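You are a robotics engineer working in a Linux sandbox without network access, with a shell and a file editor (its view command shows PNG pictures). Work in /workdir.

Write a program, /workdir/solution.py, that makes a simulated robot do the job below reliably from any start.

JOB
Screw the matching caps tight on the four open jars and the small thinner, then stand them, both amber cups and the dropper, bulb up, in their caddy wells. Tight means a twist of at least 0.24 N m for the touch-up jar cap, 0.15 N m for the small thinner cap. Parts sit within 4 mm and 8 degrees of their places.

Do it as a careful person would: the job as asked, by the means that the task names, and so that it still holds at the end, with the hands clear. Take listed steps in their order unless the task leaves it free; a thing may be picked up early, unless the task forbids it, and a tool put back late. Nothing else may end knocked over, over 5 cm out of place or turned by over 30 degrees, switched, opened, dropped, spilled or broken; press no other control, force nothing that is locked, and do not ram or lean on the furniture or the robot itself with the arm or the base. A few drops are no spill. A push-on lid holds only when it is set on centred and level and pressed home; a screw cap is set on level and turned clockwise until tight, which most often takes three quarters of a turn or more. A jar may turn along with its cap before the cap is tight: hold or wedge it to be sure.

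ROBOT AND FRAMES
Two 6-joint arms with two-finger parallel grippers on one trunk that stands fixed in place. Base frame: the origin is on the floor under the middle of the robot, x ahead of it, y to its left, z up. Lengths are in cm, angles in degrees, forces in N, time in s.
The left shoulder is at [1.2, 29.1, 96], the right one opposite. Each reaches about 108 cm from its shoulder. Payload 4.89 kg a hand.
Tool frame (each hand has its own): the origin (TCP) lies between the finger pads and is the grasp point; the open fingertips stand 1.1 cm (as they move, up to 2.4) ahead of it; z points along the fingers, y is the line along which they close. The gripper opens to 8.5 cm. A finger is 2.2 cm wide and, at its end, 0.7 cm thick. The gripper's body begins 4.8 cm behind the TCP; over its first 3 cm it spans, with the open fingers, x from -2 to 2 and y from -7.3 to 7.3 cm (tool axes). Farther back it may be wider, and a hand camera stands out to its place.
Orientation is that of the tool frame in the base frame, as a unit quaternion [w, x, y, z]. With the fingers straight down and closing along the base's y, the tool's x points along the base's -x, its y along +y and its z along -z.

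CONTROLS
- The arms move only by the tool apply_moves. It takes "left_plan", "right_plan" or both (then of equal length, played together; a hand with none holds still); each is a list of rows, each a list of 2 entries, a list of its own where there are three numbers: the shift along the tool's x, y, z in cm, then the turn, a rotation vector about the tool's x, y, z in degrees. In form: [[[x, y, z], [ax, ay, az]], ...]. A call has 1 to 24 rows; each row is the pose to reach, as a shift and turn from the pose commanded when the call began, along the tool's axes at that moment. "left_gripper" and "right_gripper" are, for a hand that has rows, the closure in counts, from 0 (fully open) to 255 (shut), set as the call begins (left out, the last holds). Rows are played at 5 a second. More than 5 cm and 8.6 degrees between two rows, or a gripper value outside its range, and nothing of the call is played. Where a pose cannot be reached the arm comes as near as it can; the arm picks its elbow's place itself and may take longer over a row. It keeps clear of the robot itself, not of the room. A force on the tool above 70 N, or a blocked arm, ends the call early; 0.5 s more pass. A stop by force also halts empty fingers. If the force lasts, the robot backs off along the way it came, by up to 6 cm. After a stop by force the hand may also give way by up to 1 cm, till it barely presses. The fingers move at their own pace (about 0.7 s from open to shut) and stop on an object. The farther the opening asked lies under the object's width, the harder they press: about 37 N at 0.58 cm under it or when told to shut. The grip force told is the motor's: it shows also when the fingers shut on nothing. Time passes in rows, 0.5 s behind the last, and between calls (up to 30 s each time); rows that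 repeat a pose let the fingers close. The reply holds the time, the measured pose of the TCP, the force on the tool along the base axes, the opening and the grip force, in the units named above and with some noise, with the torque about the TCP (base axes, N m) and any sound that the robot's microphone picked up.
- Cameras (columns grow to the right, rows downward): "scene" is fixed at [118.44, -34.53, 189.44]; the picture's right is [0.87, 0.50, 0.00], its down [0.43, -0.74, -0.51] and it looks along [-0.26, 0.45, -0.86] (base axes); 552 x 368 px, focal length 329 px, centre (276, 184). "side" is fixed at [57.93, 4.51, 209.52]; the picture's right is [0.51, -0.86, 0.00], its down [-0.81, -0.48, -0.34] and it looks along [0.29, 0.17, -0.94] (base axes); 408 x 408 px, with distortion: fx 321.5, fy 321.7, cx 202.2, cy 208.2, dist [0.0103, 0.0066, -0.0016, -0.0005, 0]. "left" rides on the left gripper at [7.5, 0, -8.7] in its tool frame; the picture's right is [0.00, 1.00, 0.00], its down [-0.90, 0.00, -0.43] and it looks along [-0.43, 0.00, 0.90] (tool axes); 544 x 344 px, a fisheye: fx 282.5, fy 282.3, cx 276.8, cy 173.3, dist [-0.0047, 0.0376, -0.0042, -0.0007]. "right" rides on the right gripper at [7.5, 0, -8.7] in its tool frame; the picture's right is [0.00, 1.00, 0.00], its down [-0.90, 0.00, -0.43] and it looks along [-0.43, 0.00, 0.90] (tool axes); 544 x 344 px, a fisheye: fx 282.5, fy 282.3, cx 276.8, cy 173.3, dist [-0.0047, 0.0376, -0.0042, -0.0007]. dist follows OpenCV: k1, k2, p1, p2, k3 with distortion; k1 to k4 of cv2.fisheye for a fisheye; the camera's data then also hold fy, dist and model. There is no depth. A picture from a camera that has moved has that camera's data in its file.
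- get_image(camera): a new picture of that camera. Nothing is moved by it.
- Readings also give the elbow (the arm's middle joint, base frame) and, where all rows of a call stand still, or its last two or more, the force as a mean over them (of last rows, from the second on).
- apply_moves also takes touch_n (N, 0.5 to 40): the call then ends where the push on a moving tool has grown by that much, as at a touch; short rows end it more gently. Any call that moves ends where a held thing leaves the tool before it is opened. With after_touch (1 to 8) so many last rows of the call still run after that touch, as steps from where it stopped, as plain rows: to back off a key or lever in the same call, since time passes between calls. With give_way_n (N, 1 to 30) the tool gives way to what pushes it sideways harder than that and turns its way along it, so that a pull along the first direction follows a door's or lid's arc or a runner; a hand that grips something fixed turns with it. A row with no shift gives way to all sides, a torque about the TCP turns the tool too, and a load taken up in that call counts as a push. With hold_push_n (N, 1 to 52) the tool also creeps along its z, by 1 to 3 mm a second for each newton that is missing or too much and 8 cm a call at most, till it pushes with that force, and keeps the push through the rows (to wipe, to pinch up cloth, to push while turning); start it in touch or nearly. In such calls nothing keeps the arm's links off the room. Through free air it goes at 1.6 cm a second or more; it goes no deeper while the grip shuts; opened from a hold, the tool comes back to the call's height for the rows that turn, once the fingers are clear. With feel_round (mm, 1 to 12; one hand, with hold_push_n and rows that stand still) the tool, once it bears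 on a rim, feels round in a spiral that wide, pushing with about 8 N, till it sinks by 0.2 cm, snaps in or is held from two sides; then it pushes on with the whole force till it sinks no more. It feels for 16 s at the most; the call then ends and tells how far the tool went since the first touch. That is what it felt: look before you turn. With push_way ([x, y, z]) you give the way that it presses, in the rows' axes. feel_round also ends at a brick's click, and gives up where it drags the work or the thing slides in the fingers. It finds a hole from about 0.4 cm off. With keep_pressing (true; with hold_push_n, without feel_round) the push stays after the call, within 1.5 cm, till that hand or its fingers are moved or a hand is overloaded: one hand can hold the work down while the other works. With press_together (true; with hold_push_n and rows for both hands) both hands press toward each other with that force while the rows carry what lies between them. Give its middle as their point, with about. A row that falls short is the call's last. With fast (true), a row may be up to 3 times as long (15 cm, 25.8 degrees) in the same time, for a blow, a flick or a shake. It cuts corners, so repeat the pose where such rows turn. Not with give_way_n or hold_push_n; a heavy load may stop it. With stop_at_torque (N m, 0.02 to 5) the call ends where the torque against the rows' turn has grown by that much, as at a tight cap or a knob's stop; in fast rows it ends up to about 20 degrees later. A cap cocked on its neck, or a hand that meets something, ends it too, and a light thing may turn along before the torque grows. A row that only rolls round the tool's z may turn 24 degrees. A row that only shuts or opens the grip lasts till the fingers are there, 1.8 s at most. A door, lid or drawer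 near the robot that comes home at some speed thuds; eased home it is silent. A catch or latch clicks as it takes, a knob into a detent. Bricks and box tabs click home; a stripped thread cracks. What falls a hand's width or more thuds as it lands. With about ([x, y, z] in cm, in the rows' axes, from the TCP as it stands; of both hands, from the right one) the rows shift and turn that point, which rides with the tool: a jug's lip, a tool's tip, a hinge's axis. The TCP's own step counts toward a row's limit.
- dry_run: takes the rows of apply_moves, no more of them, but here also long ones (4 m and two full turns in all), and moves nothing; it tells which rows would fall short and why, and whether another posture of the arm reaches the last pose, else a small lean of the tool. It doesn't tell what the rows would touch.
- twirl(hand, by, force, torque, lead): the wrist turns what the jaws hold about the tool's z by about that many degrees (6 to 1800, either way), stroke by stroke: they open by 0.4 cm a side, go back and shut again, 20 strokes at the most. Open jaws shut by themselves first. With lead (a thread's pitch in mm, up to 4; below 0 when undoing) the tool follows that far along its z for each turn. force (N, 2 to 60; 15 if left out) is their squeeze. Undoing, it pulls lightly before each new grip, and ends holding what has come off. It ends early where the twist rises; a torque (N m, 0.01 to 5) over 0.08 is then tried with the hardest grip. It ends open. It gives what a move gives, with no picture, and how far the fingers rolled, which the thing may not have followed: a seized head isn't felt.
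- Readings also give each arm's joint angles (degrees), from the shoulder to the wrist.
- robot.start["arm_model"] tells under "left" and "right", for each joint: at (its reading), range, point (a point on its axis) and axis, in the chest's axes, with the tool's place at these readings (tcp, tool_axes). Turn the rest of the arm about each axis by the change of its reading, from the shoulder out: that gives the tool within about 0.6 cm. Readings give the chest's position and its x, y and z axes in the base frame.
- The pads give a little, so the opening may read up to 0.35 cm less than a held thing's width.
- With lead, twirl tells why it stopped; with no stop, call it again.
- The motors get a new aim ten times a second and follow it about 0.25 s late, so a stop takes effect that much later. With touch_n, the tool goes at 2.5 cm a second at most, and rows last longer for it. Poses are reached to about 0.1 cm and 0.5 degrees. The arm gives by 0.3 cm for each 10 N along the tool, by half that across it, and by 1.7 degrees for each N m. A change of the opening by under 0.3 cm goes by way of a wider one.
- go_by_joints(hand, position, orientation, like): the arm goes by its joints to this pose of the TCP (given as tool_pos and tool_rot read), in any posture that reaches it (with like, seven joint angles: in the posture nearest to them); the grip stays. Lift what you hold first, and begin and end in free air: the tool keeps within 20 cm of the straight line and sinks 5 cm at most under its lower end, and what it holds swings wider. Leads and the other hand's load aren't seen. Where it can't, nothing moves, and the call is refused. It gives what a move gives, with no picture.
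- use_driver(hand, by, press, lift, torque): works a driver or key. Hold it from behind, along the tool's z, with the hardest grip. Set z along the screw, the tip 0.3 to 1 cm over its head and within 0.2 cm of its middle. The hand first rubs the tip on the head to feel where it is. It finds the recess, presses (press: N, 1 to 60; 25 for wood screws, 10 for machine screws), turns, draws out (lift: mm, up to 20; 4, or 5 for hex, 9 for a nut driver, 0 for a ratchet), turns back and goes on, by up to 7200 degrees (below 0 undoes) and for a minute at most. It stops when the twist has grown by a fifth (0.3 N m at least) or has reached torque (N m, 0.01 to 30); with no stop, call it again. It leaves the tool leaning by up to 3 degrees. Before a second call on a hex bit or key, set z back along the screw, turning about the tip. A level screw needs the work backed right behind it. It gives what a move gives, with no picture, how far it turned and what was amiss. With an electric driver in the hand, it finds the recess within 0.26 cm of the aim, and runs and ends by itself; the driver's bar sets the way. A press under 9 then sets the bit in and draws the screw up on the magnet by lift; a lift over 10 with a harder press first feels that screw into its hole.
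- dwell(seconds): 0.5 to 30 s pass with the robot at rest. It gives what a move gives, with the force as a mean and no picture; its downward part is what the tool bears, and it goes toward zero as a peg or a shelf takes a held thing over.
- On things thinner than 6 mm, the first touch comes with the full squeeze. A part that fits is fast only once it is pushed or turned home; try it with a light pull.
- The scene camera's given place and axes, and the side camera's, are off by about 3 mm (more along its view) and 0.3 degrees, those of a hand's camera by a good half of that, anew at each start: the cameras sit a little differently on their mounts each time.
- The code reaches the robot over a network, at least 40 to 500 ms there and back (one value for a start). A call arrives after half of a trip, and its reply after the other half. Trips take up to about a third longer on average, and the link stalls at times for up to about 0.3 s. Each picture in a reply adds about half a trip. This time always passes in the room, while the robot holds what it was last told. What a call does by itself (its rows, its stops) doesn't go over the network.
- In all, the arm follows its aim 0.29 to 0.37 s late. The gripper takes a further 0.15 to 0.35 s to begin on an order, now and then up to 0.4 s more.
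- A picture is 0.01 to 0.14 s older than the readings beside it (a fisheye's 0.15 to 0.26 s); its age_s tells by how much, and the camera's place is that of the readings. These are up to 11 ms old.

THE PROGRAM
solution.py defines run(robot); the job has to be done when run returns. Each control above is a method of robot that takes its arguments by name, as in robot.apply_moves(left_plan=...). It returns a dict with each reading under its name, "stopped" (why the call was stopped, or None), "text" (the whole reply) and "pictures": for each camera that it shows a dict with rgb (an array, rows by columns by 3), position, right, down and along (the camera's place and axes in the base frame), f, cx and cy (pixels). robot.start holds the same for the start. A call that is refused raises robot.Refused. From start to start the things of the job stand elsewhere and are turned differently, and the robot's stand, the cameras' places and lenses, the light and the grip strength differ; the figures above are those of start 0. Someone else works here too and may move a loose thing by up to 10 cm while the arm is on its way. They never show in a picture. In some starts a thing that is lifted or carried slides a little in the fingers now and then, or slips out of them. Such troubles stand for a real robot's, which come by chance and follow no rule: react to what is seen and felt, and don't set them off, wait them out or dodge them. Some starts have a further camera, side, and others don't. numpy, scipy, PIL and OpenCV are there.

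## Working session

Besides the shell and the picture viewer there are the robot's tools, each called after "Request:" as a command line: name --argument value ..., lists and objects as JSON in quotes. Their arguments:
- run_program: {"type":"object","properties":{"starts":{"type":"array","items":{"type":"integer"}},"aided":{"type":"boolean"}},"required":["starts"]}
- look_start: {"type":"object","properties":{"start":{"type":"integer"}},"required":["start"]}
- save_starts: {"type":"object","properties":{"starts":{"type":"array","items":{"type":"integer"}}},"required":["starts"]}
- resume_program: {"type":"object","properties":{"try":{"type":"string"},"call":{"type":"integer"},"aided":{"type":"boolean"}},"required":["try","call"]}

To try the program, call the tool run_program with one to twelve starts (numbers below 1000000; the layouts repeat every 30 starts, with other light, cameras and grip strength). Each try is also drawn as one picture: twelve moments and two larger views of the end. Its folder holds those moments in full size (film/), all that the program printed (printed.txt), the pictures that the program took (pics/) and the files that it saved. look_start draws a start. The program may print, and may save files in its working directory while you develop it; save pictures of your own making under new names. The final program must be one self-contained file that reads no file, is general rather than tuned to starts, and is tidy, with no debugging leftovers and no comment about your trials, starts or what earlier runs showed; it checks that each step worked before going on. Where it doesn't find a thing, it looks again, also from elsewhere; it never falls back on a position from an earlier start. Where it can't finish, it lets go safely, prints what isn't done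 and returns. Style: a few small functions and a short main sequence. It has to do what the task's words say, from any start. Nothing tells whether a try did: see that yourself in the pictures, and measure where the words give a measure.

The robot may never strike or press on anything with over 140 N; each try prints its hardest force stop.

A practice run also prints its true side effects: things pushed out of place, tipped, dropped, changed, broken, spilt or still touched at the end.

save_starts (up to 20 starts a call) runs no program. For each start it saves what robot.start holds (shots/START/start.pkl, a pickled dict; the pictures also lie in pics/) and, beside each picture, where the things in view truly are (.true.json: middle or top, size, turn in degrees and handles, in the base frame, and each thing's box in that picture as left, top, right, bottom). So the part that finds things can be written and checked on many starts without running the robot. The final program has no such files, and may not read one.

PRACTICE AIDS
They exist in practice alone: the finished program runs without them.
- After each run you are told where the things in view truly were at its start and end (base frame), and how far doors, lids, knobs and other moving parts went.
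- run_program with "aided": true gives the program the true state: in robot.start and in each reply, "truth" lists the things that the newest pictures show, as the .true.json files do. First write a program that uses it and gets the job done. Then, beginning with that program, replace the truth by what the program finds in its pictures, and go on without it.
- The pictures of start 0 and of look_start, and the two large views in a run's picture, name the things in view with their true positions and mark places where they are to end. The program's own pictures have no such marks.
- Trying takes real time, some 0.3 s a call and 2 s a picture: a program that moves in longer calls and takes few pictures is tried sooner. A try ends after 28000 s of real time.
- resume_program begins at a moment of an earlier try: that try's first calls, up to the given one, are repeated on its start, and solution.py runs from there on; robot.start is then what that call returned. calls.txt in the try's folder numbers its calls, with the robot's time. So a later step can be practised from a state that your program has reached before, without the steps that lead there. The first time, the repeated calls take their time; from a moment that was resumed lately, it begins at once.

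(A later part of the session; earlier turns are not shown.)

View /workdir/pics/top1.png

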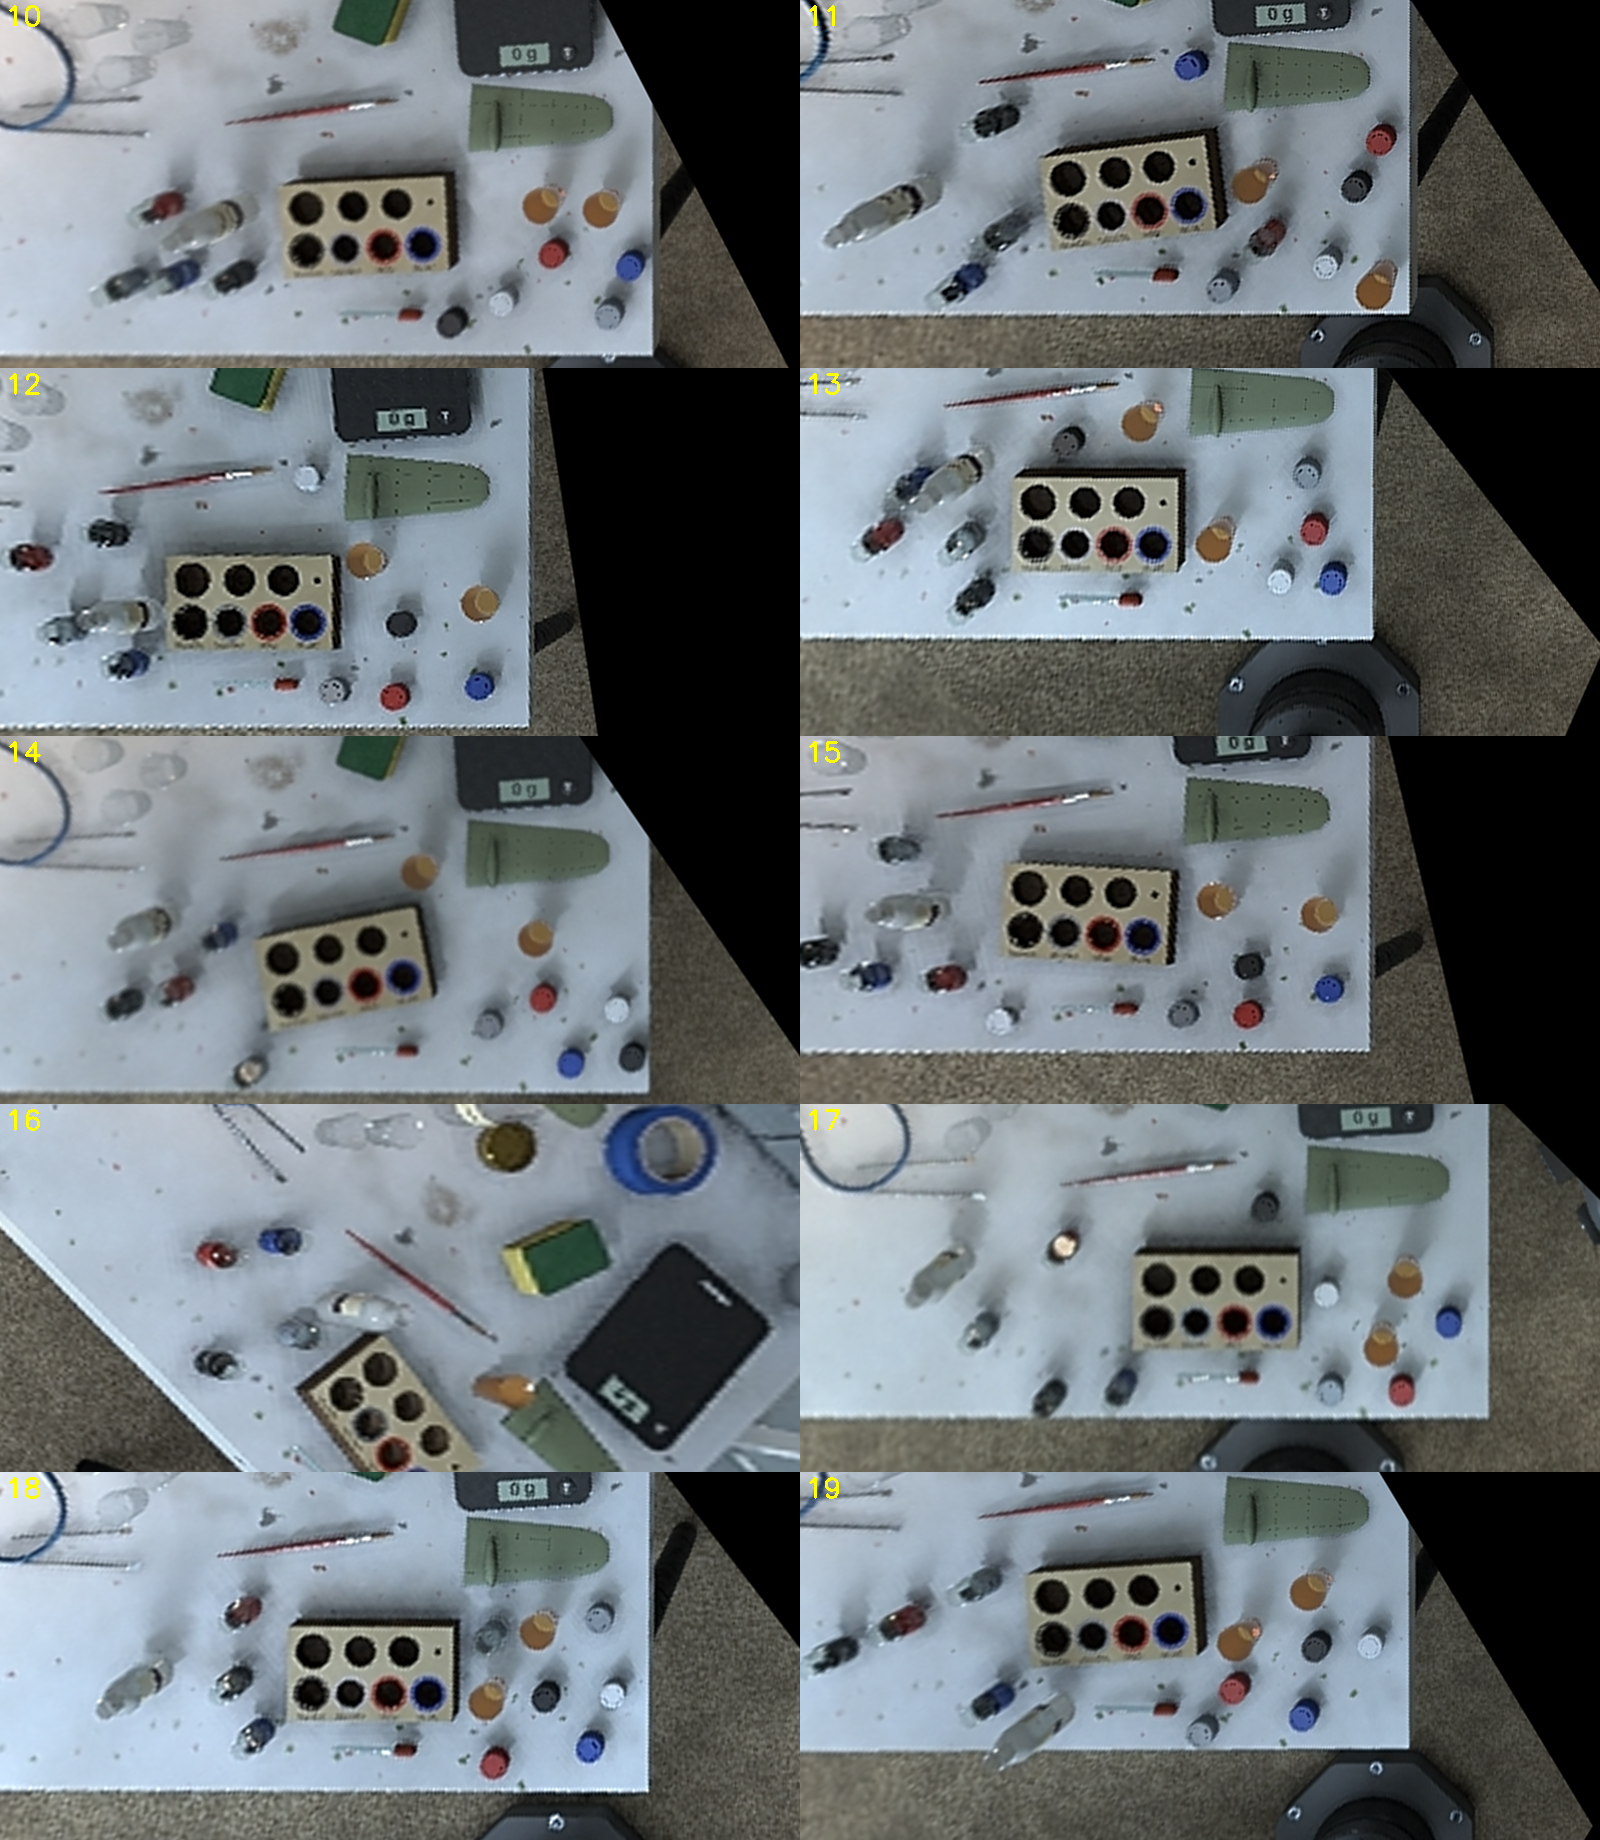

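View /workdir/pics/top2.png

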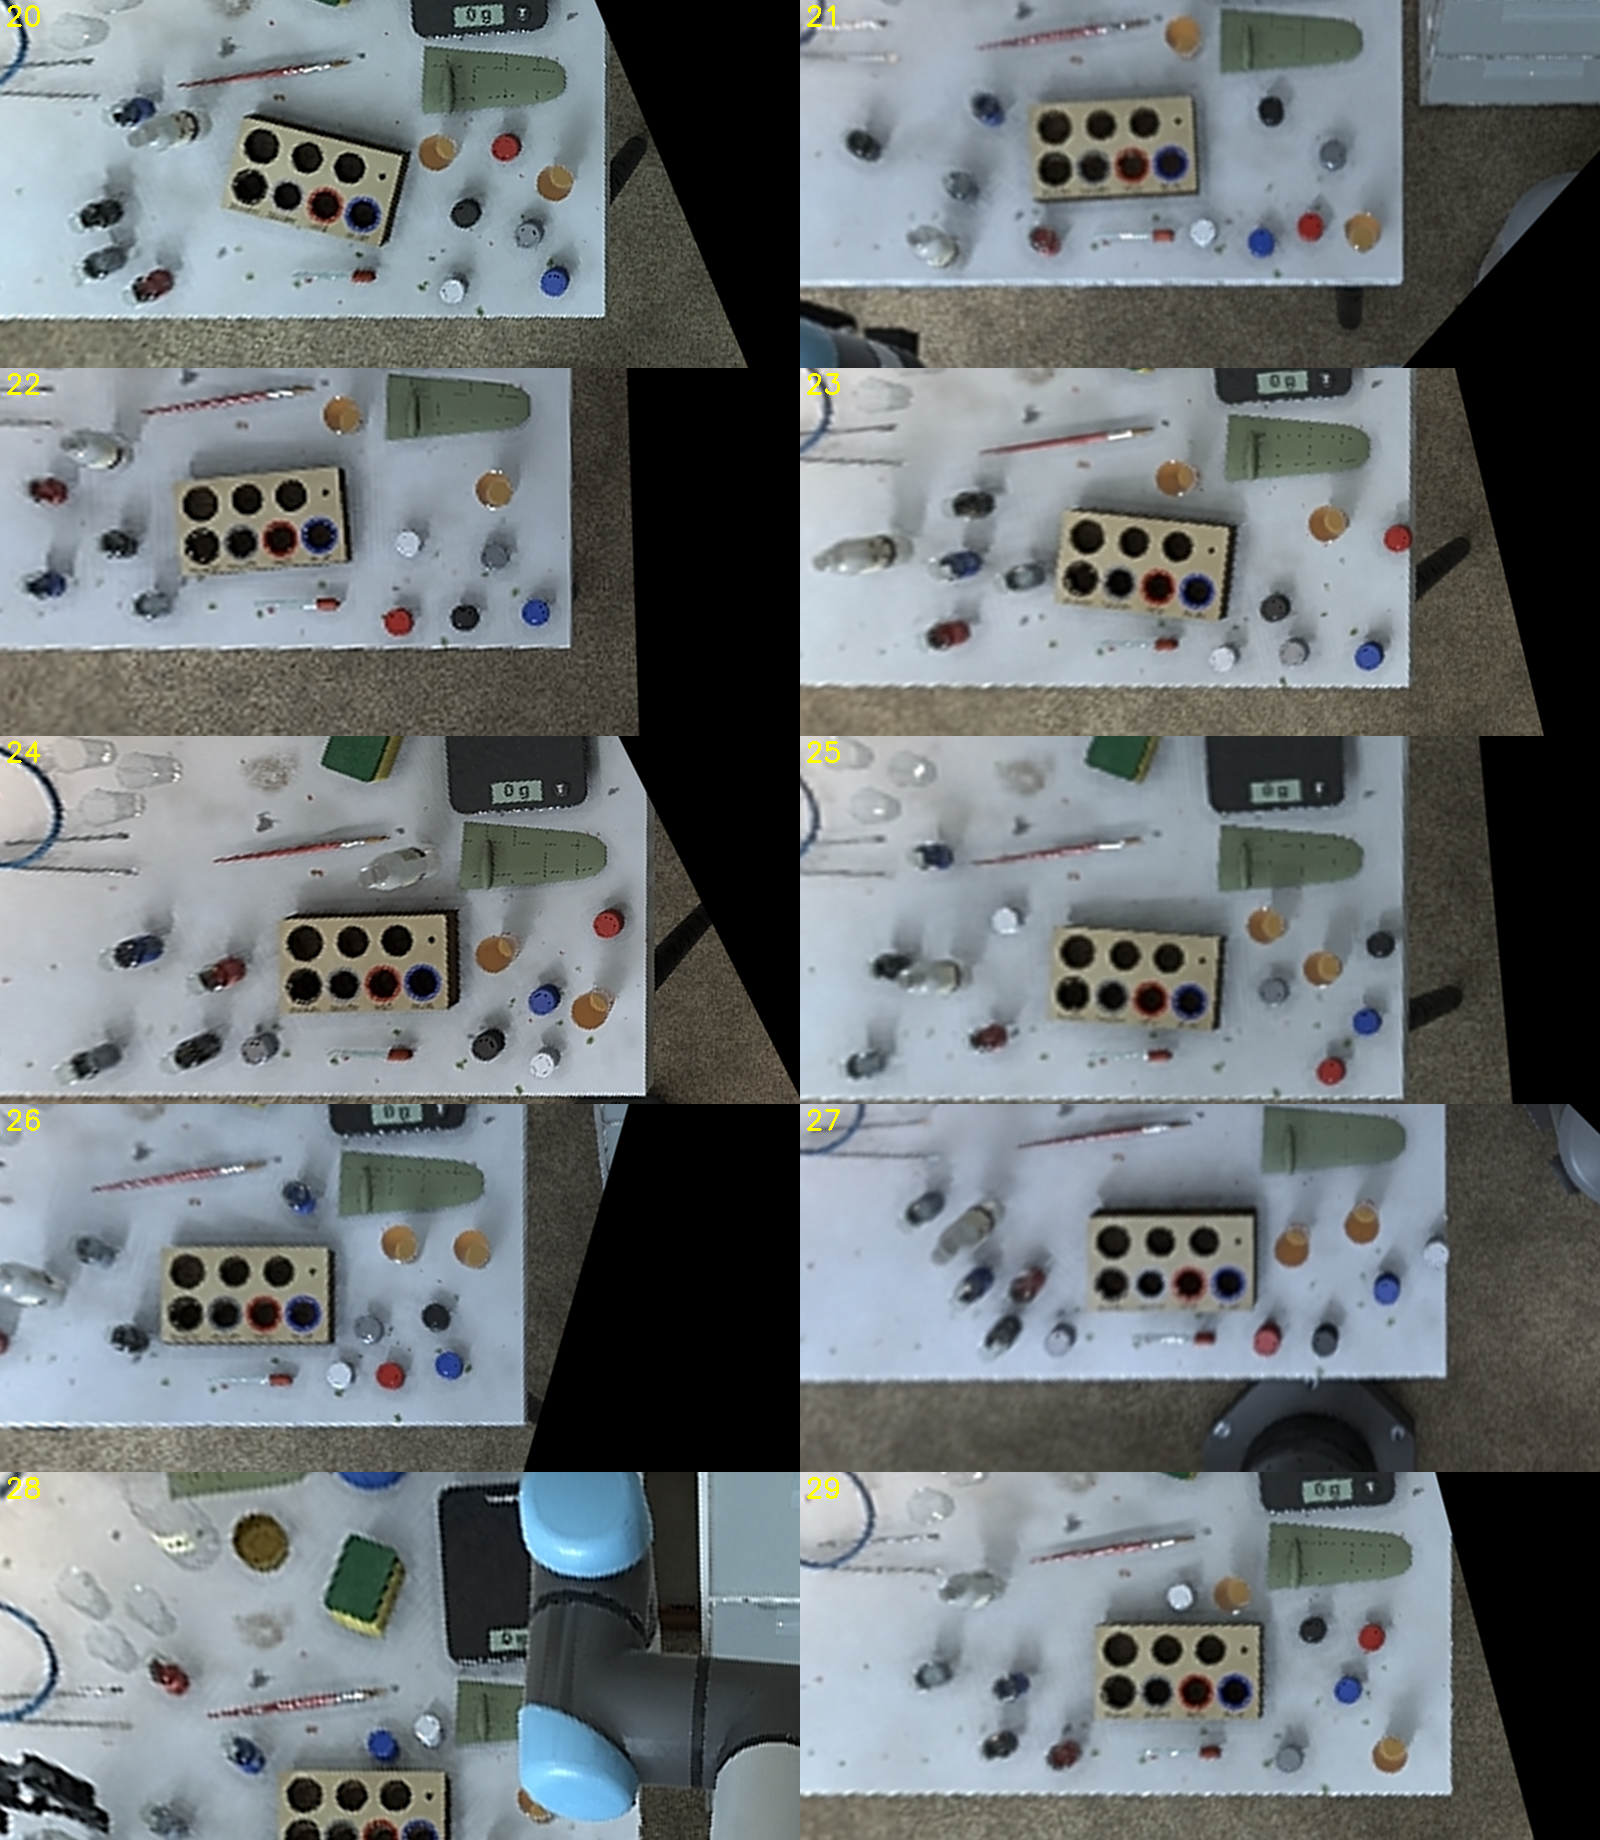

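Request:
look_start --start 28

```text
clock: 0.0
left_tool_pos: [52.24, 20.36, 102.26]
left_tool_rot: [0.0, 0.0, 1.0, 0.0]
left_contact_force: [0.3, 0.2, 0.1]
left_moment: [0.06, -0.03, 0.03]
left_gripper_width: 8.53
left_grasp_force: 0.0
left_joint angles: [9.8, 2.6, 0.0, 105.2, 107.8, 90.0, 9.8]
left_elbow: [7.65, 41.0, 138.43]
right_tool_pos: [59.82, -32.72, 99.88]
right_tool_rot: [0.0, 0.0, 1.0, 0.0]
right_contact_force: [0.3, -0.1, -0.2]
right_moment: [-0.03, 0.02, 0.01]
right_gripper_width: 8.52
right_grasp_force: 0.0
right_joint angles: [-4.4, 8.5, 0.0, 102.3, 110.8, 90.0, -4.4]
right_elbow: [12.54, -41.79, 137.97]
chest position: [-0.0, -0.01, 96.0]
chest axes: [[1.0, -0.0002, 0.0], [0.0002, 1.0, 0.0], [0.0, 0.0, 1.0]]
pictures: runs/003_start28/pics/000_scene.png, runs/003_start28/pics/000_right.png, runs/003_start28/pics/000_left.png, runs/003_start28/pics/000_side.png
```

View /workdir/runs/003_start28/pics/000_scene.png

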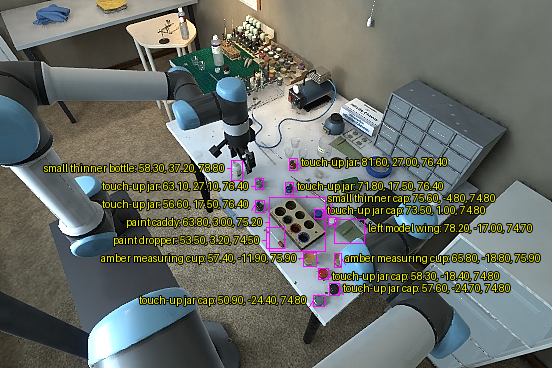

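View /workdir/runs/003_start28/pics/000_left.png

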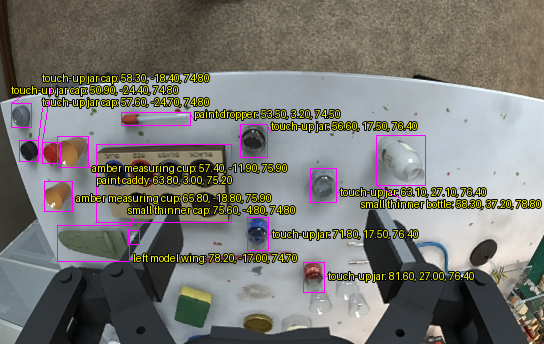

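View /workdir/shots/28/pics/000_right.png

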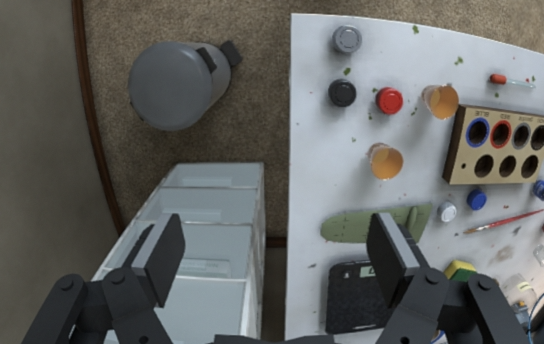

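View /workdir/shots/16/pics/000_scene.png

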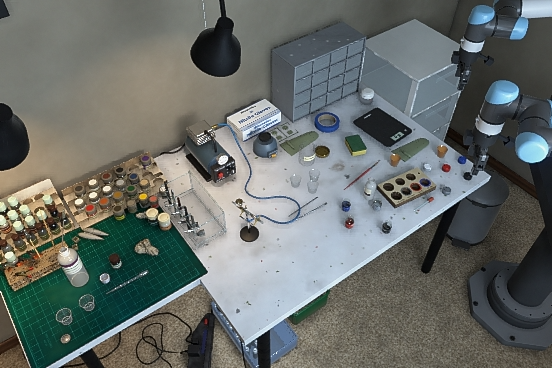

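```bash
cd /workdir; cat > dev/base0.py <<'E'
import numpy as np, pickle, time, json
from scipy.spatial.transform import Rotation as Rot
def quat_R(q): return Rot.from_quat([q[1],q[2],q[3],q[0]]).as_matrix()
def R_quat(R):
    q=Rot.from_matrix(R).as_quat(); return [float(q[3]),float(q[0]),float(q[1]),float(q[2])]
DOWN=np.diag([-1.,1,-1])
def tool_R(yaw,tilt=0):
    return Rot.from_euler('z',yaw,degrees=True).as_matrix()@Rot.from_euler('y',-tilt,degrees=True).as_matrix()@DOWN
class B:
    def __init__(s,robot):
        s.r=robot; s.last=robot.start; s.n=0
    def pose(s,h): return np.array(s.last[h+'_tool_pos']),quat_R(s.last[h+'_tool_rot'])
    def call(s,name,**k):
        t=time.time(); r=getattr(s.r,name)(**k)
        if 'left_tool_pos' in r: s.last=r
        s.dt=time.time()-t
        return r
    def move(s,h,p,R=None,grip=None,step=4.5,ang=8,hold=0,**k):
        p0,R0=s.pose(h); R=R0 if R is None else R
        d=R0.T@(np.array(p,float)-p0); w=Rot.from_matrix(R0.T@R).as_rotvec(degrees=True)
        n=max(1,int(np.ceil(max(np.linalg.norm(d)/step,np.linalg.norm(w)/ang))))
        if n+hold>24:
            s.move(h,p0+R0@d/2,R0@Rot.from_rotvec(w/2,degrees=True).as_matrix(),grip,step,ang,0,**k)
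            return s.move(h,p,R,grip,step,ang,hold,**k)
        rows=[[(d*i/n).tolist(),(w*i/n).tolist()] for i in range(1,n+1)]
        rows+=[rows[-1]]*hold
        k[h+'_plan']=rows
        if grip is not None: k[h+'_gripper']=int(grip)
        r=s.call('apply_moves',**k)
        p1,R1=s.pose(h)
        print('move',h,np.round(p,2),'err',np.round(p1-p,2),np.round(Rot.from_matrix(R1@R.T).as_rotvec(degrees=True),2),'stop',r['stopped'],'t',r['clock'],'F',r[h+'_contact_force'],'M',r[h+'_moment'],'w',r[h+'_gripper_width'],r[h+'_grasp_force'],'q',r[h+'_joint angles'],list(r.get('pictures',{})),round(s.dt,1))
        return r
    def shot(s,cam,name=None):
        r=s.call('get_image',camera=cam)
        s.n+=1
        pickle.dump({'pic':r['pictures'][cam],'read':{k:v for k,v in s.last.items() if k!='pictures'},'truth':r.get('truth')},open(f'shot_{s.n:03d}_{name or cam}.pkl','wb'))
        return r
def things(t,name): return [x for x in t if x['name']==name]
E
cat > dev/p1.py <<'E'
def run(robot):
    b=B(robot); T=robot.start['truth']
    print(type(T), T if not isinstance(T,list) else T[:2])
    if isinstance(T,dict): T=T['things']
    cad=things(T,'paint caddy')[0]['centre']
    r=b.move('left',[cad[0],cad[1],92],tool_R(0))
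    print(r['text']); print(list(r))
    r=b.shot('left'); print(r['text'],list(r),b.dt)
    for g in (60,120,180,220,255,0):
        r=b.call('apply_moves',left_plan=[[[0,0,0],[0,0,0]]],left_gripper=g); print(g,r['left_gripper_width'],r['left_grasp_force'],r['clock'],b.dt)
    r=robot.dry_run(left_plan=[[[-30,0,0],[0,0,0]]]); print(r)
    b.move('left',[cad[0],cad[1],84],tool_R(0)); b.shot('left')
    j=things(T,'touch-up jar')
    th=things(T,'small thinner bottle')[0]['centre']
    b.move('left',[cad[0],cad[1],92],tool_R(0))
    b.move('left',[th[0],th[1],92],tool_R(0)); b.shot('left')
    b.move('left',[th[0]+5,th[1],88],tool_R(0)); b.shot('left')
    b.move('left',[th[0]+5,th[1],92],tool_R(0))
    b.move('left',[th[0]-14,th[1],92],tool_R(0,45))
    b.move('left',[th[0]-12,th[1],80],tool_R(0,60)); b.shot('left')
    b.move('left',[th[0]-12,j[0]['centre'][1],80],tool_R(0,60)); b.shot('left')
    b.move('left',[55,10,100],tool_R(0,0))
    b.move('right',[58,-12,100],tool_R(90,50)); b.shot('right')
    b.move('left',[55,10,100],tool_R(90,0)); b.shot('right')
    b.move('left',[55,30,100],tool_R(0,0))
    c=things(T,'touch-up jar cap')
    b.move('right',[62,-15,90],tool_R(0,0)); b.shot('right')
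    b.move('right',[62,-15,82],tool_R(0,0)); b.shot('right')
    b.move('right',[55,0,82],tool_R(0,0)); b.shot('right')
    b.move('right',[55,0,90],tool_R(0,0))
    b.move('right',[78,-3,81],tool_R(0,0)); b.shot('right')
E
cat dev/base0.py dev/p1.py > solution.py
```

```text
(no output)
```

Request:
run_program --starts '[28]' --aided true

```text
start 28: the program ran to its end; ended at 45 s after 37 calls; force stops 0; side effects: none; picture: runs/004_start28/film.png
truly, at the start (base frame, cm): paint caddy middle [63.8, 3.0, 75.2], turned -90.0 degrees; touch-up jar middle [56.6, 17.5, 76.4], turned -68.0 degrees; touch-up jar middle [63.1, 27.1, 76.4], turned -3.0 degrees; touch-up jar middle [81.6, 27.0, 76.4], turned -86.0 degrees; touch-up jar middle [71.8, 17.5, 76.4], turned -12.0 degrees; small thinner bottle middle [58.3, 37.2, 78.8], turned 125.0 degrees; amber measuring cup middle [57.4, -11.9, 75.9], turned 173.0 degrees; amber measuring cup middle [65.8, -18.8, 75.9], turned -8.0 degrees; paint dropper middle [53.5, 3.2, 74.5], turned -5.0 degrees; touch-up jar cap middle [57.6, -24.7, 74.8], turned 42.0 degrees; touch-up jar cap middle [50.9, -24.4, 74.8], turned 41.0 degrees; touch-up jar cap middle [58.3, -18.4, 74.8], turned -24.0 degrees; touch-up jar cap middle [73.5, 1.0, 74.8], turned 6.0 degrees; small thinner cap middle [75.6, -4.8, 74.8], turned -18.0 degrees; left model wing middle [78.2, -17.0, 74.7], turned -90.0 degrees; kitchen scale tare button middle [86.8, -21.1, 75.9], slid to -0.0 (shut 0.0, open 0.2)
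truly, at the end (base frame, cm): paint caddy middle [63.8, 3.0, 75.2], turned -90.0 degrees; touch-up jar middle [56.6, 17.5, 76.4], turned -68.0 degrees; touch-up jar middle [63.1, 27.1, 76.4], turned -3.0 degrees; touch-up jar middle [81.6, 27.0, 76.4], turned -86.0 degrees; touch-up jar middle [71.8, 17.5, 76.4], turned -12.0 degrees; small thinner bottle middle [58.3, 37.2, 78.8], turned 125.0 degrees; amber measuring cup middle [57.4, -11.9, 75.9], turned 173.0 degrees; amber measuring cup middle [65.8, -18.8, 75.9], turned -8.0 degrees; paint dropper middle [53.5, 3.2, 74.5], turned -5.0 degrees; touch-up jar cap middle [57.6, -24.7, 74.8], turned 42.0 degrees; touch-up jar cap middle [50.9, -24.4, 74.8], turned 41.0 degrees; touch-up jar cap middle [58.3, -18.4, 74.8], turned -24.0 degrees; touch-up jar cap middle [73.5, 1.0, 74.8], turned 6.0 degrees; small thinner cap middle [75.6, -4.8, 74.8], turned -18.0 degrees; left model wing middle [78.2, -17.0, 74.7], turned -90.0 degrees; art brush middle [79.0, 12.0, 74.5], turned -82.0 degrees
truly, parts that move: kitchen scale tare button slides from 0 (shut) to 2 (open) mm: -0 at the start, -0 to -0 on the way, -0 at the end
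126.9, 90.1, -8.7] [] 1.4
move left [63.3 37.2 92. ] err [-0.09  0.   -0.15] [ 0.   -0.11  0.  ] stop None t 18.5 F [-0.3, 0.1, 0.2] M [0.0, -0.02, -0.01] w 8.51 0.0 q [-8.7, 17.1, 0.0, 104.6, 121.7, 90.0, -8.7] [] 1.6
move left [44.3 37.2 92. ] err [ 1.56 -0.17  0.12] [0.32 4.04 0.13] stop None t 20.5 F [0.4, 0.0, 0.0] M [0.01, -0.02, -0.03] w 8.51 0.0 q [-21.2, -9.5, 0.0, 159.2, 188.7, 76.5, -16.5] [] 2.0
move left [46.3 37.2 80. ] err [-0.4  -0.16 12.11] [ 0.26 19.14  0.02] stop None t 21.5 F [-0.4, -0.4, -0.4] M [-0.01, 0.01, -0.01] w 8.51 0.1 q [-21.2, -9.5, 0.0, 159.1, 188.5, 76.5, -16.5] [] 1.0
move left [46.3 17.5 80. ] err [-0.4  19.54 12.11] [ 0.26 19.14  0.02] stop None t 22.6 F [0.3, -0.2, -0.9] M [-0.01, -0.01, 0.01] w 8.51 0.1 q [-21.2, -9.5, 0.0, 159.1, 188.5, 76.5, -16.5] [] 1.2
move left [ 55  10 100] err [ 0.35  0.03 -0.08] [ 0.23 -0.23  0.11] stop None t 25.0 F [-0.1, -0.2, -0.3] M [0.04, 0.01, -0.01] w 8.51 0.0 q [19.8, 14.0, 0.0, 95.7, 109.8, 90.2, 19.9] [] 2.6
move right [ 58 -12 100] err [ 0.   -0.08  0.09] [-0.02  0.11 -0.04] stop None t 28.4 F [-0.4, -0.4, -0.1] M [0.0, -0.01, 0.02] w 8.52 0.1 q [-2.2, 11.9, 0.0, 111.3, 120.4, 40.1, -93.4] [] 3.7
move left [ 55  10 100] err [-0.15  0.    0.01] [0.16 0.32 0.32] stop None t 31.7 F [-0.2, 0.6, -0.3] M [0.0, 0.0, 0.0] w 8.51 0.0 q [19.9, 13.6, 0.0, 95.9, 109.2, 90.0, 110.2] [] 3.2
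move left [ 55  30 100] err [ 0.07 -0.02 -0.02] [ 0.    0.11 -0.34] stop None t 35.1 F [1.6, -0.5, 0.3] M [-0.01, 0.01, -0.01] w 8.51 0.0 q [-1.6, 3.0, 0.0, 108.3, 111.2, 90.0, -1.9] [] 3.4
move right [ 62 -15  90] err [ 0.08  0.16 -0.01] [-0.23 -0.23  0.34] stop None t 38.4 F [-0.1, 1.0, 0.2] M [0.02, 0.0, 0.01] w 8.52 0.0 q [13.5, 24.2, 0.0, 97.5, 121.9, 90.3, 13.1] [] 3.9
move right [ 62 -15  82] err [ 0.24 -0.01 -0.03] [ 0.   -0.11  0.  ] stop None t 39.8 F [0.4, -0.6, 0.4] M [0.01, 0.02, 0.0] w 8.52 0.0 q [13.2, 30.9, 0.0, 101.3, 132.3, 90.0, 13.2] [] 1.2
move right [55  0 82] err [-0.28 -0.03  0.08] [ 0.11  0.11 -0.11] stop None t 41.6 F [-0.4, -0.2, 0.2] M [-0.05, -0.01, 0.0] w 8.52 0.1 q [28.7, 32.8, 0.0, 97.6, 130.4, 89.9, 28.7] [] 1.7
move right [55  0 90] err [ 0.14  0.15 -0.15] [ 0.11  0.11 -0.11] stop None t 43.0 F [0.1, 0.0, -0.7] M [0.04, -0.04, 0.01] w 8.52 0.0 q [28.6, 27.2, 0.0, 93.0, 120.2, 89.8, 28.7] [] 1.4
move right [78 -3 81] err [-0.3  -0.09  0.08] [-0.11  0.23  0.  ] stop None t 44.9 F [-0.1, 0.4, 0.6] M [0.0, 0.03, 0.0] w 8.52 0.0 q [19.0, 54.3, 0.0, 58.9, 113.1, 90.0, 19.1] [] 2.1
```

```bash
cd /workdir; ls -R runs/004_start28 | head -70; head -c 7000 runs/004_start28/printed.txt; cat runs/004_start28/calls.txt | head -20
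```

```text
runs/004_start28:
calls.txt
film
film.png
pics
printed.txt
shot_001_left.pkl
shot_002_left.pkl
shot_003_left.pkl
shot_004_left.pkl
shot_005_left.pkl
shot_006_left.pkl
shot_007_right.pkl
shot_008_right.pkl
shot_009_right.pkl
shot_010_right.pkl
shot_011_right.pkl
shot_012_right.pkl
solution.py

runs/004_start28/film:
00_0s.png
01_6s.png
02_6s.png
03_12s.png
04_17s.png
05_23s.png
06_23s.png
07_28s.png
08_35s.png
09_42s.png
10_42s.png
11_45s.png

runs/004_start28/pics:
000_left.json
000_left.png
000_right.json
000_right.png
000_scene.json
000_scene.png
000_side.json
000_side.png
002_left.json
002_left.png
013_left.json
013_left.png
016_left.json
016_left.png
019_left.json
019_left.png
023_left.json
023_left.png
026_left.json
026_left.png
030_right.json
030_right.png
032_right.json
032_right.png
036_right.json
036_right.png
038_right.json
038_right.png
041_right.json
041_right.png
044_right.json
044_right.png
<class 'list'> [{'name': 'paint caddy', 'centre': [63.8, 3.0, 75.2], 'size': [20.4, 11.6, 2.4], 'yaw': -90.0, 'tilt': 0, 'foot_top_z': [74.0, 76.4]}, {'name': 'touch-up jar', 'centre': [56.6, 17.5, 76.4], 'size': [3.4, 3.4, 4.9], 'yaw': -68.0, 'tilt': 0, 'foot_top_z': [74.0, 78.9]}]
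move left [63.8  3.  92. ] err [ 0.07 -0.04 -0.02] [0.23 0.23 0.  ] stop None t 2.0 F [0.0, -0.2, -0.4] M [0.0, 0.0, 0.0] w 8.53 0.0 q [23.0, 32.3, 0.0, 81.3, 113.4, 90.1, 23.0] [] 1.9
clock: 2.0
left_tool_pos: [63.87, 2.96, 91.98]
left_tool_rot: [-0.002, 0.0, 1.0, 0.002]
left_contact_force: [0.0, -0.2, -0.4]
left_moment: [0.0, 0.0, 0.0]
left_gripper_width: 8.53
left_grasp_force: 0.0
left_joint angles: [23.0, 32.3, 0.0, 81.3, 113.4, 90.1, 23.0]
left_elbow: [26.64, 32.39, 132.04]
right_tool_pos: [59.82, -32.73, 99.88]
right_tool_rot: [0.0, 0.0, 1.0, 0.0]
right_contact_force: [-0.5, 0.4, -0.2]
right_moment: [0.0, -0.02, 0.04]
right_gripper_width: 8.52
right_grasp_force: 0.0
right_joint angles: [-4.4, 8.5, 0.0, 102.3, 110.8, 90.0, -4.4]
right_elbow: [12.54, -41.79, 137.97]
left joints allow a turn about the tool's z of: [190.0, -150.0]
chest position: [0.01, -0.02, 96.0]
chest axes: [[1.0, -0.0001, -0.0001], [0.0001, 1.0, 0.0001], [0.0001, -0.0001, 1.0]]
['stopped', 'text', 'clock', 'left_tool_pos', 'left_tool_rot', 'left_contact_force', 'left_moment', 'left_gripper_width', 'left_grasp_force', 'left_joint angles', 'left_elbow', 'right_tool_pos', 'right_tool_rot', 'right_contact_force', 'right_moment', 'right_gripper_width', 'right_grasp_force', 'right_joint angles', 'right_elbow', "left joints allow a turn about the tool's z of", 'chest position', 'chest axes', 'truth', 'pictures']
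taken ['stopped', 'text', 'taken', 'truth', 'pictures'] 2.327622890472412
60 6.52 0.1 3.5 1.336968183517456
120 4.52 0.0 4.9 1.2325735092163086
180 2.53 0.0 6.3 1.2427237033843994
220 1.15 0.1 7.6 2.016536235809326
255 0.01 30.5 9.0 1.3834869861602783
0 8.51 0.1 11.0 2.354867696762085
{'stopped': None, 'text': 'left hand would fall short: row 1 (row 1: joint 3 at its end (1 is at the shoulder); short by 6.2 cm and 0.0 degrees; no clear posture reaches the last pose from here; it does with the tool turned by [-21.0, -21.0, 0.0] degrees about the base axes)', 'left hand would fall short': 'row 1 (row 1: joint 3 at its end (1 is at the shoulder); short by 6.2 cm and 0.0 degrees; no clear posture reaches the last pose from here; it does with the tool turned by [-21.0, -21.0, 0.0] degrees about the base axes)', 'truth': [{'name': 'paint caddy', 'centre': [63.8, 3.0, 75.2], 'size': [20.4, 11.6, 2.4], 'yaw': -90.0, 'tilt': 0, 'foot_top_z': [74.0, 76.4]}, {'name': 'touch-up jar', 'centre': [56.6, 17.5, 76.4], 'size': [3.4, 3.4, 4.9], 'yaw': -68.0, 'tilt': 0, 'foot_top_z': [74.0, 78.9]}, {'name': 'touch-up jar', 'centre': [63.1, 27.1, 76.4], 'size': [3.4, 3.4, 4.9], 'yaw': -3.0, 'tilt': 0, 'foot_top_z': [74.0, 78.9]}, {'name': 'touch-up jar', 'centre': [81.6, 27.0, 76.4], 'size': [3.4, 3.4, 4.9], 'yaw': -86.0, 'tilt': 0, 'foot_top_z': [74.0, 78.9]}, {'name': 'touch-up jar', 'centre': [71.8, 17.5, 76.4], 'size': [3.4, 3.4, 4.9], 'yaw': -12.0, 'tilt': 0, 'foot_top_z': [74.0, 78.9]}, {'name': 'small thinner bottle', 'centre': [58.3, 37.2, 78.8], 'size': [4.2, 4.2, 9.6], 'yaw': 125.0, 'tilt': 0, 'foot_top_z': [74.0, 83.6]}, {'name': 'amber measuring cup', 'centre': [57.4, -11.9, 75.9], 'size': [4.4, 4.3, 3.8], 'yaw': 173.0, 'tilt': 0, 'foot_top_z': [74.0, 77.8]}, {'name': 'amber measuring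 cup', 'centre': [65.8, -18.8, 75.9], 'size': [4.4, 4.3, 3.8], 'yaw': -8.0, 'tilt': 0, 'foot_top_z': [74.0, 77.8]}, {'name': 'paint dropper', 'centre': [53.5, 3.2, 74.5], 'size': [1.4, 1.4, 10.6], 'yaw': -5.0, 'tilt': 88, 'foot_top_z': [73.4, 75.7]}, {'name': 'touch-up jar cap', 'centre': [57.6, -24.7, 74.8], 'size': [3.4, 3.4, 1.7], 'yaw': 42.0, 'tilt': 0, 'foot_top_z': [74.0, 75.7]}, {'name': 'touch-up jar cap', 'centre': [50.9, -24.4, 74.8], 'size': [3.4, 3.4, 1.7], 'yaw': 41.0, 'tilt': 0, 'foot_top_z': [74.0, 75.7]}, {'name': 'touch-up jar cap', 'centre': [58.3, -18.4, 74.8], 'size': [3.4, 3.4, 1.7], 'yaw': -24.0, 'tilt': 0, 'foot_top_z': [74.0, 75.7]}, {'name': 'touch-up jar cap', 'centre': [73.5, 1.0, 74.8], 'size': [3.4, 3.4, 1.7], 'yaw': 6.0, 'tilt': 0, 'foot_top_z': [74.0, 75.7]}, {'name': 'small thinner cap', 'centre': [75.6, -4.8, 74.8], 'size': [3.0, 3.0, 1.6], 'yaw': -18.0, 'tilt': 0, 'foot_top_z': [74.0, 75.6]}, {'name': 'art brush', 'centre': [79.0, 12.0, 74.5], 'size': [22.5, 0.9, 1.0], 'yaw': -82.0, 'tilt': 0, 'foot_top_z': [74.0, 75.0]}, {'name': 'left model wing', 'centre': [78.2, -17.0, 74.7], 'size': [18.0, 8.6, 1.6], 'yaw': -90.0, 'tilt': 4, 'foot_top_z': [73.7, 75.8]}], 'pictures': {}}
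move left [63.8  3.  84. ] err [-0.18  0.02  0.03] [0.   0.11 0.  ] stop None t 12.3 F [0.3, -0.6, -0.2] M [0.0, -0.02, 0.0] w 8.51 0.2 q [23.0, 37.1, 0.0, 86.5, 123.5, 90.0, 22.9] [] 1.1
move left [63.8  3.  92. ] err [-0.06 -0.17 -0.04] [0. 0. 0.] stop None t 13.7 F [-0.9, 0.5, 0.5] M [-0.01, 0.02, 0.03] w 8.51 0.1 q [23.1, 32.1, 0.0, 81.7, 113.8, 90.0, 23.1] [] 1.3
move left [58.3 37.2 92. ] err [ 0.06  0.28 -0.06] [-0.23 -0.11  0.  ] stop None t 16.0 F [0.5, 0.8, -0.5] M [-0.01, -0.01, 0.02] w 8.51 0.1 q [-9.9, 11.0, 0.0, 112.5, 123.4, 89.8, -10.0] [] 2.7
move left [63.3 37.2 88. ] err [ 0.12 -0.04 -0.04] [ 0.    0.11 -0.11] stop None t 17.4 F [-0.6, -0.4, -0.2] M [0.01, -0.01, 0.02] w 8.51 0.1 q [-8.6, 20.4, 0.0, 106.6, 126.9, 90.1, -8.7] [] 1.4
move left [63.3 37.2 92. ] err [-0.09  0.   -0.15] [ 0.   -0.11  0.  ] stop None t 18.5 F [-0.3, 0.1, 0.2] M [0.0, -0.02, -0.01] w 8.51 0.0 q [-8.7, 17.1, 0.0, 104.6, 121.7, 90.0, -8.7] [] 1.6
move left [44.3 37.2 92. ] err [ 1.56 -0.17  0.12] [0.32 4.04 0.13] stop None t 20.5 F [0.4, 0.0, 0.0] M [0.01, -0.02, -0.03] w 8.51 0.0 q [-21.2, -9.5, 0.0, 159.2, 188.7, 76.5, -16.5] [] 2.0
move left [46.3 37.2 80. ] err [-0.4  -0.16 12.11] [ 0.26 19.14  0.02] stop None t 21.5 F [-0.4, -0.4, -0.4] M [-0.01, 0.01, -0.01] w 8.51 0.1 q [-21.2, -9.5, 0.0, 159.1, 188.5, 76.5, -16.5] [] 1.0
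move left [46.3 17.5 80. ] err [-0.4  19.54 12.11] [ 0.26 19.14  0.02] stop None t 22.6 F [0.3, -0.2, -0.9] M [-0.01, -0.01, 0.01] w 8.51 0.1 q [-21.2, -9.5, 0.0, 159.1, 188.5, 76.5, -16.5] [] 1.2
move left [ 55  10 100] err [ 0.35  0.03 -0.08] [ 0.23 -0.23  0.11] stop None t 25.0 F [-0.1, -0.2, -0.3] M [0.04, 0.01, -0.01] w 8.51 0.0 q [19.8, 14.0, 0.0, 95.7, 109.8, 90.2, 19.9] [] 2.6
move right [ 58 -12 100] err [ 0.   -0.08  0.09] [-0.02  0.11 -0.04] stop None t 28.4 F [-0.4, -0.4, -0.1] M [0.0, -0.01, 0.02] w 8.52 0.1 q [-2.2, 11.9, 0.0, 111.3, 120.4, 40.1, -93.4] [] 3.7
move left [ 55  10 100] err [-0.15  0.    0.01] [0.16 0.32 0.32] stop None t 31.7 F [-0.2, 0.6, -0.3] M [0.0, 0.0, 0.0] w 8.51 0.0 q [19.9, 13.6, 0.0, 95.9, 109.2, 90.0, 110.2] [] 3.2
move left [ 55  30 100] err [ 0.07 -0.02 -0.02] [ 0.    0.11 -0.34] stop None t 35.1 F [1.6, -0.5, 0.3] M [-0.01, 0.01, -0.01] w 8.51 0.0 q [-1.6, 3.0, 0.0, 108.3, 111.2, 1 2.0 s apply_moves
2 2.1 s get_image
3 3.5 s apply_moves
4 4.9 s apply_moves
5 6.3 s apply_moves
6 7.6 s apply_moves
7 9.0 s apply_moves
8 11.0 s apply_moves
9 11.1 s dry_run
10 12.3 s apply_moves
11 12.4 s get_image
12 13.7 s apply_moves
13 16.0 s apply_moves
14 16.1 s get_image
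15 17.4 s apply_moves
16 17.5 s get_image
17 18.5 s apply_moves
18 20.5 s apply_moves
19 21.5 s apply_moves
20 21.6 s get_image
```

View /workdir/runs/004_start28/film.png

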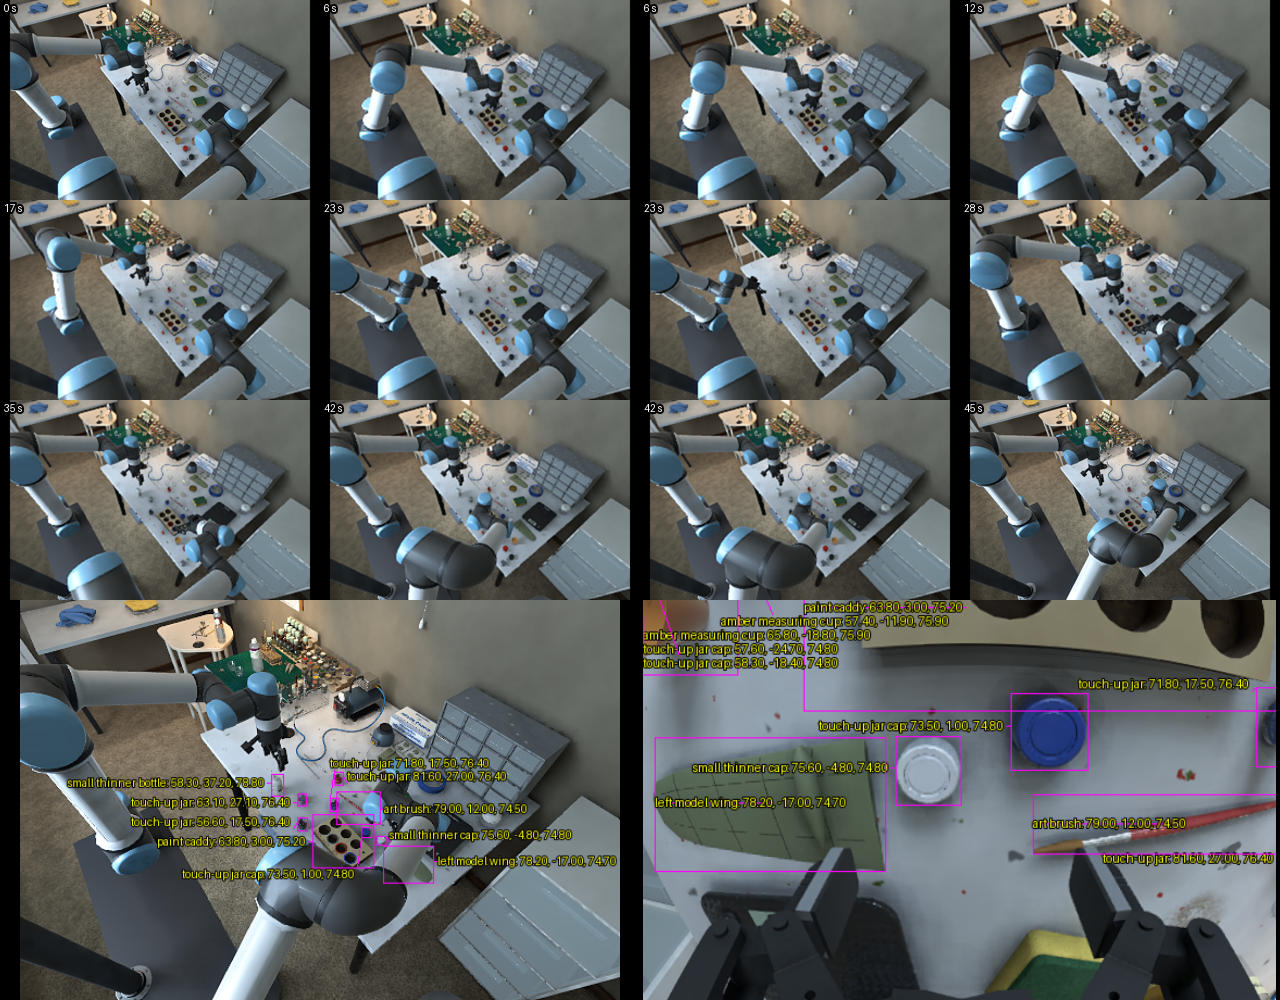

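```bash
cd /workdir; cat > dev/mont.py <<'E'
import sys,cv2,numpy as np
out=sys.argv[1]; cols=int(sys.argv[2]); sc=float(sys.argv[3]); fs=sys.argv[4:]
ims=[]
for f in fs:
    im=cv2.imread(f); im=cv2.resize(im,None,fx=sc,fy=sc,interpolation=cv2.INTER_CUBIC if sc>1 else cv2.INTER_AREA)
    cv2.putText(im,f.split('/')[-1][:-4],(3,14),0,0.45,(0,255,255),1); ims.append(im)
H=max(i.shape[0] for i in ims);W=max(i.shape[1] for i in ims)
ims=[cv2.copyMakeBorder(i,0,H-i.shape[0],0,W-i.shape[1],0) for i in ims]
while len(ims)%cols: ims.append(ims[0]*0)
cv2.imwrite(out,np.vstack([np.hstack(ims[i:i+cols]) for i in range(0,len(ims),cols)]))
E
cd runs/004_start28/pics; ls *.png | tr '\n' ' '; python3 ../../../dev/mont.py /workdir/pics/m1.png 2 1.7 002_left.png 013_left.png 016_left.png 019_left.png 023_left.png 030_right.png;  python3 ../../../dev/mont.py /workdir/pics/m2.png 2 1.7 032_right.png 036_right.png 038_right.png 041_right.png 044_right.png
```

```text
000_left.png 000_right.png 000_scene.png 000_side.png 002_left.png 013_left.png 016_left.png 019_left.png 023_left.png 026_left.png 030_right.png 032_right.png 036_right.png 038_right.png 041_right.png 044_right.png 
```

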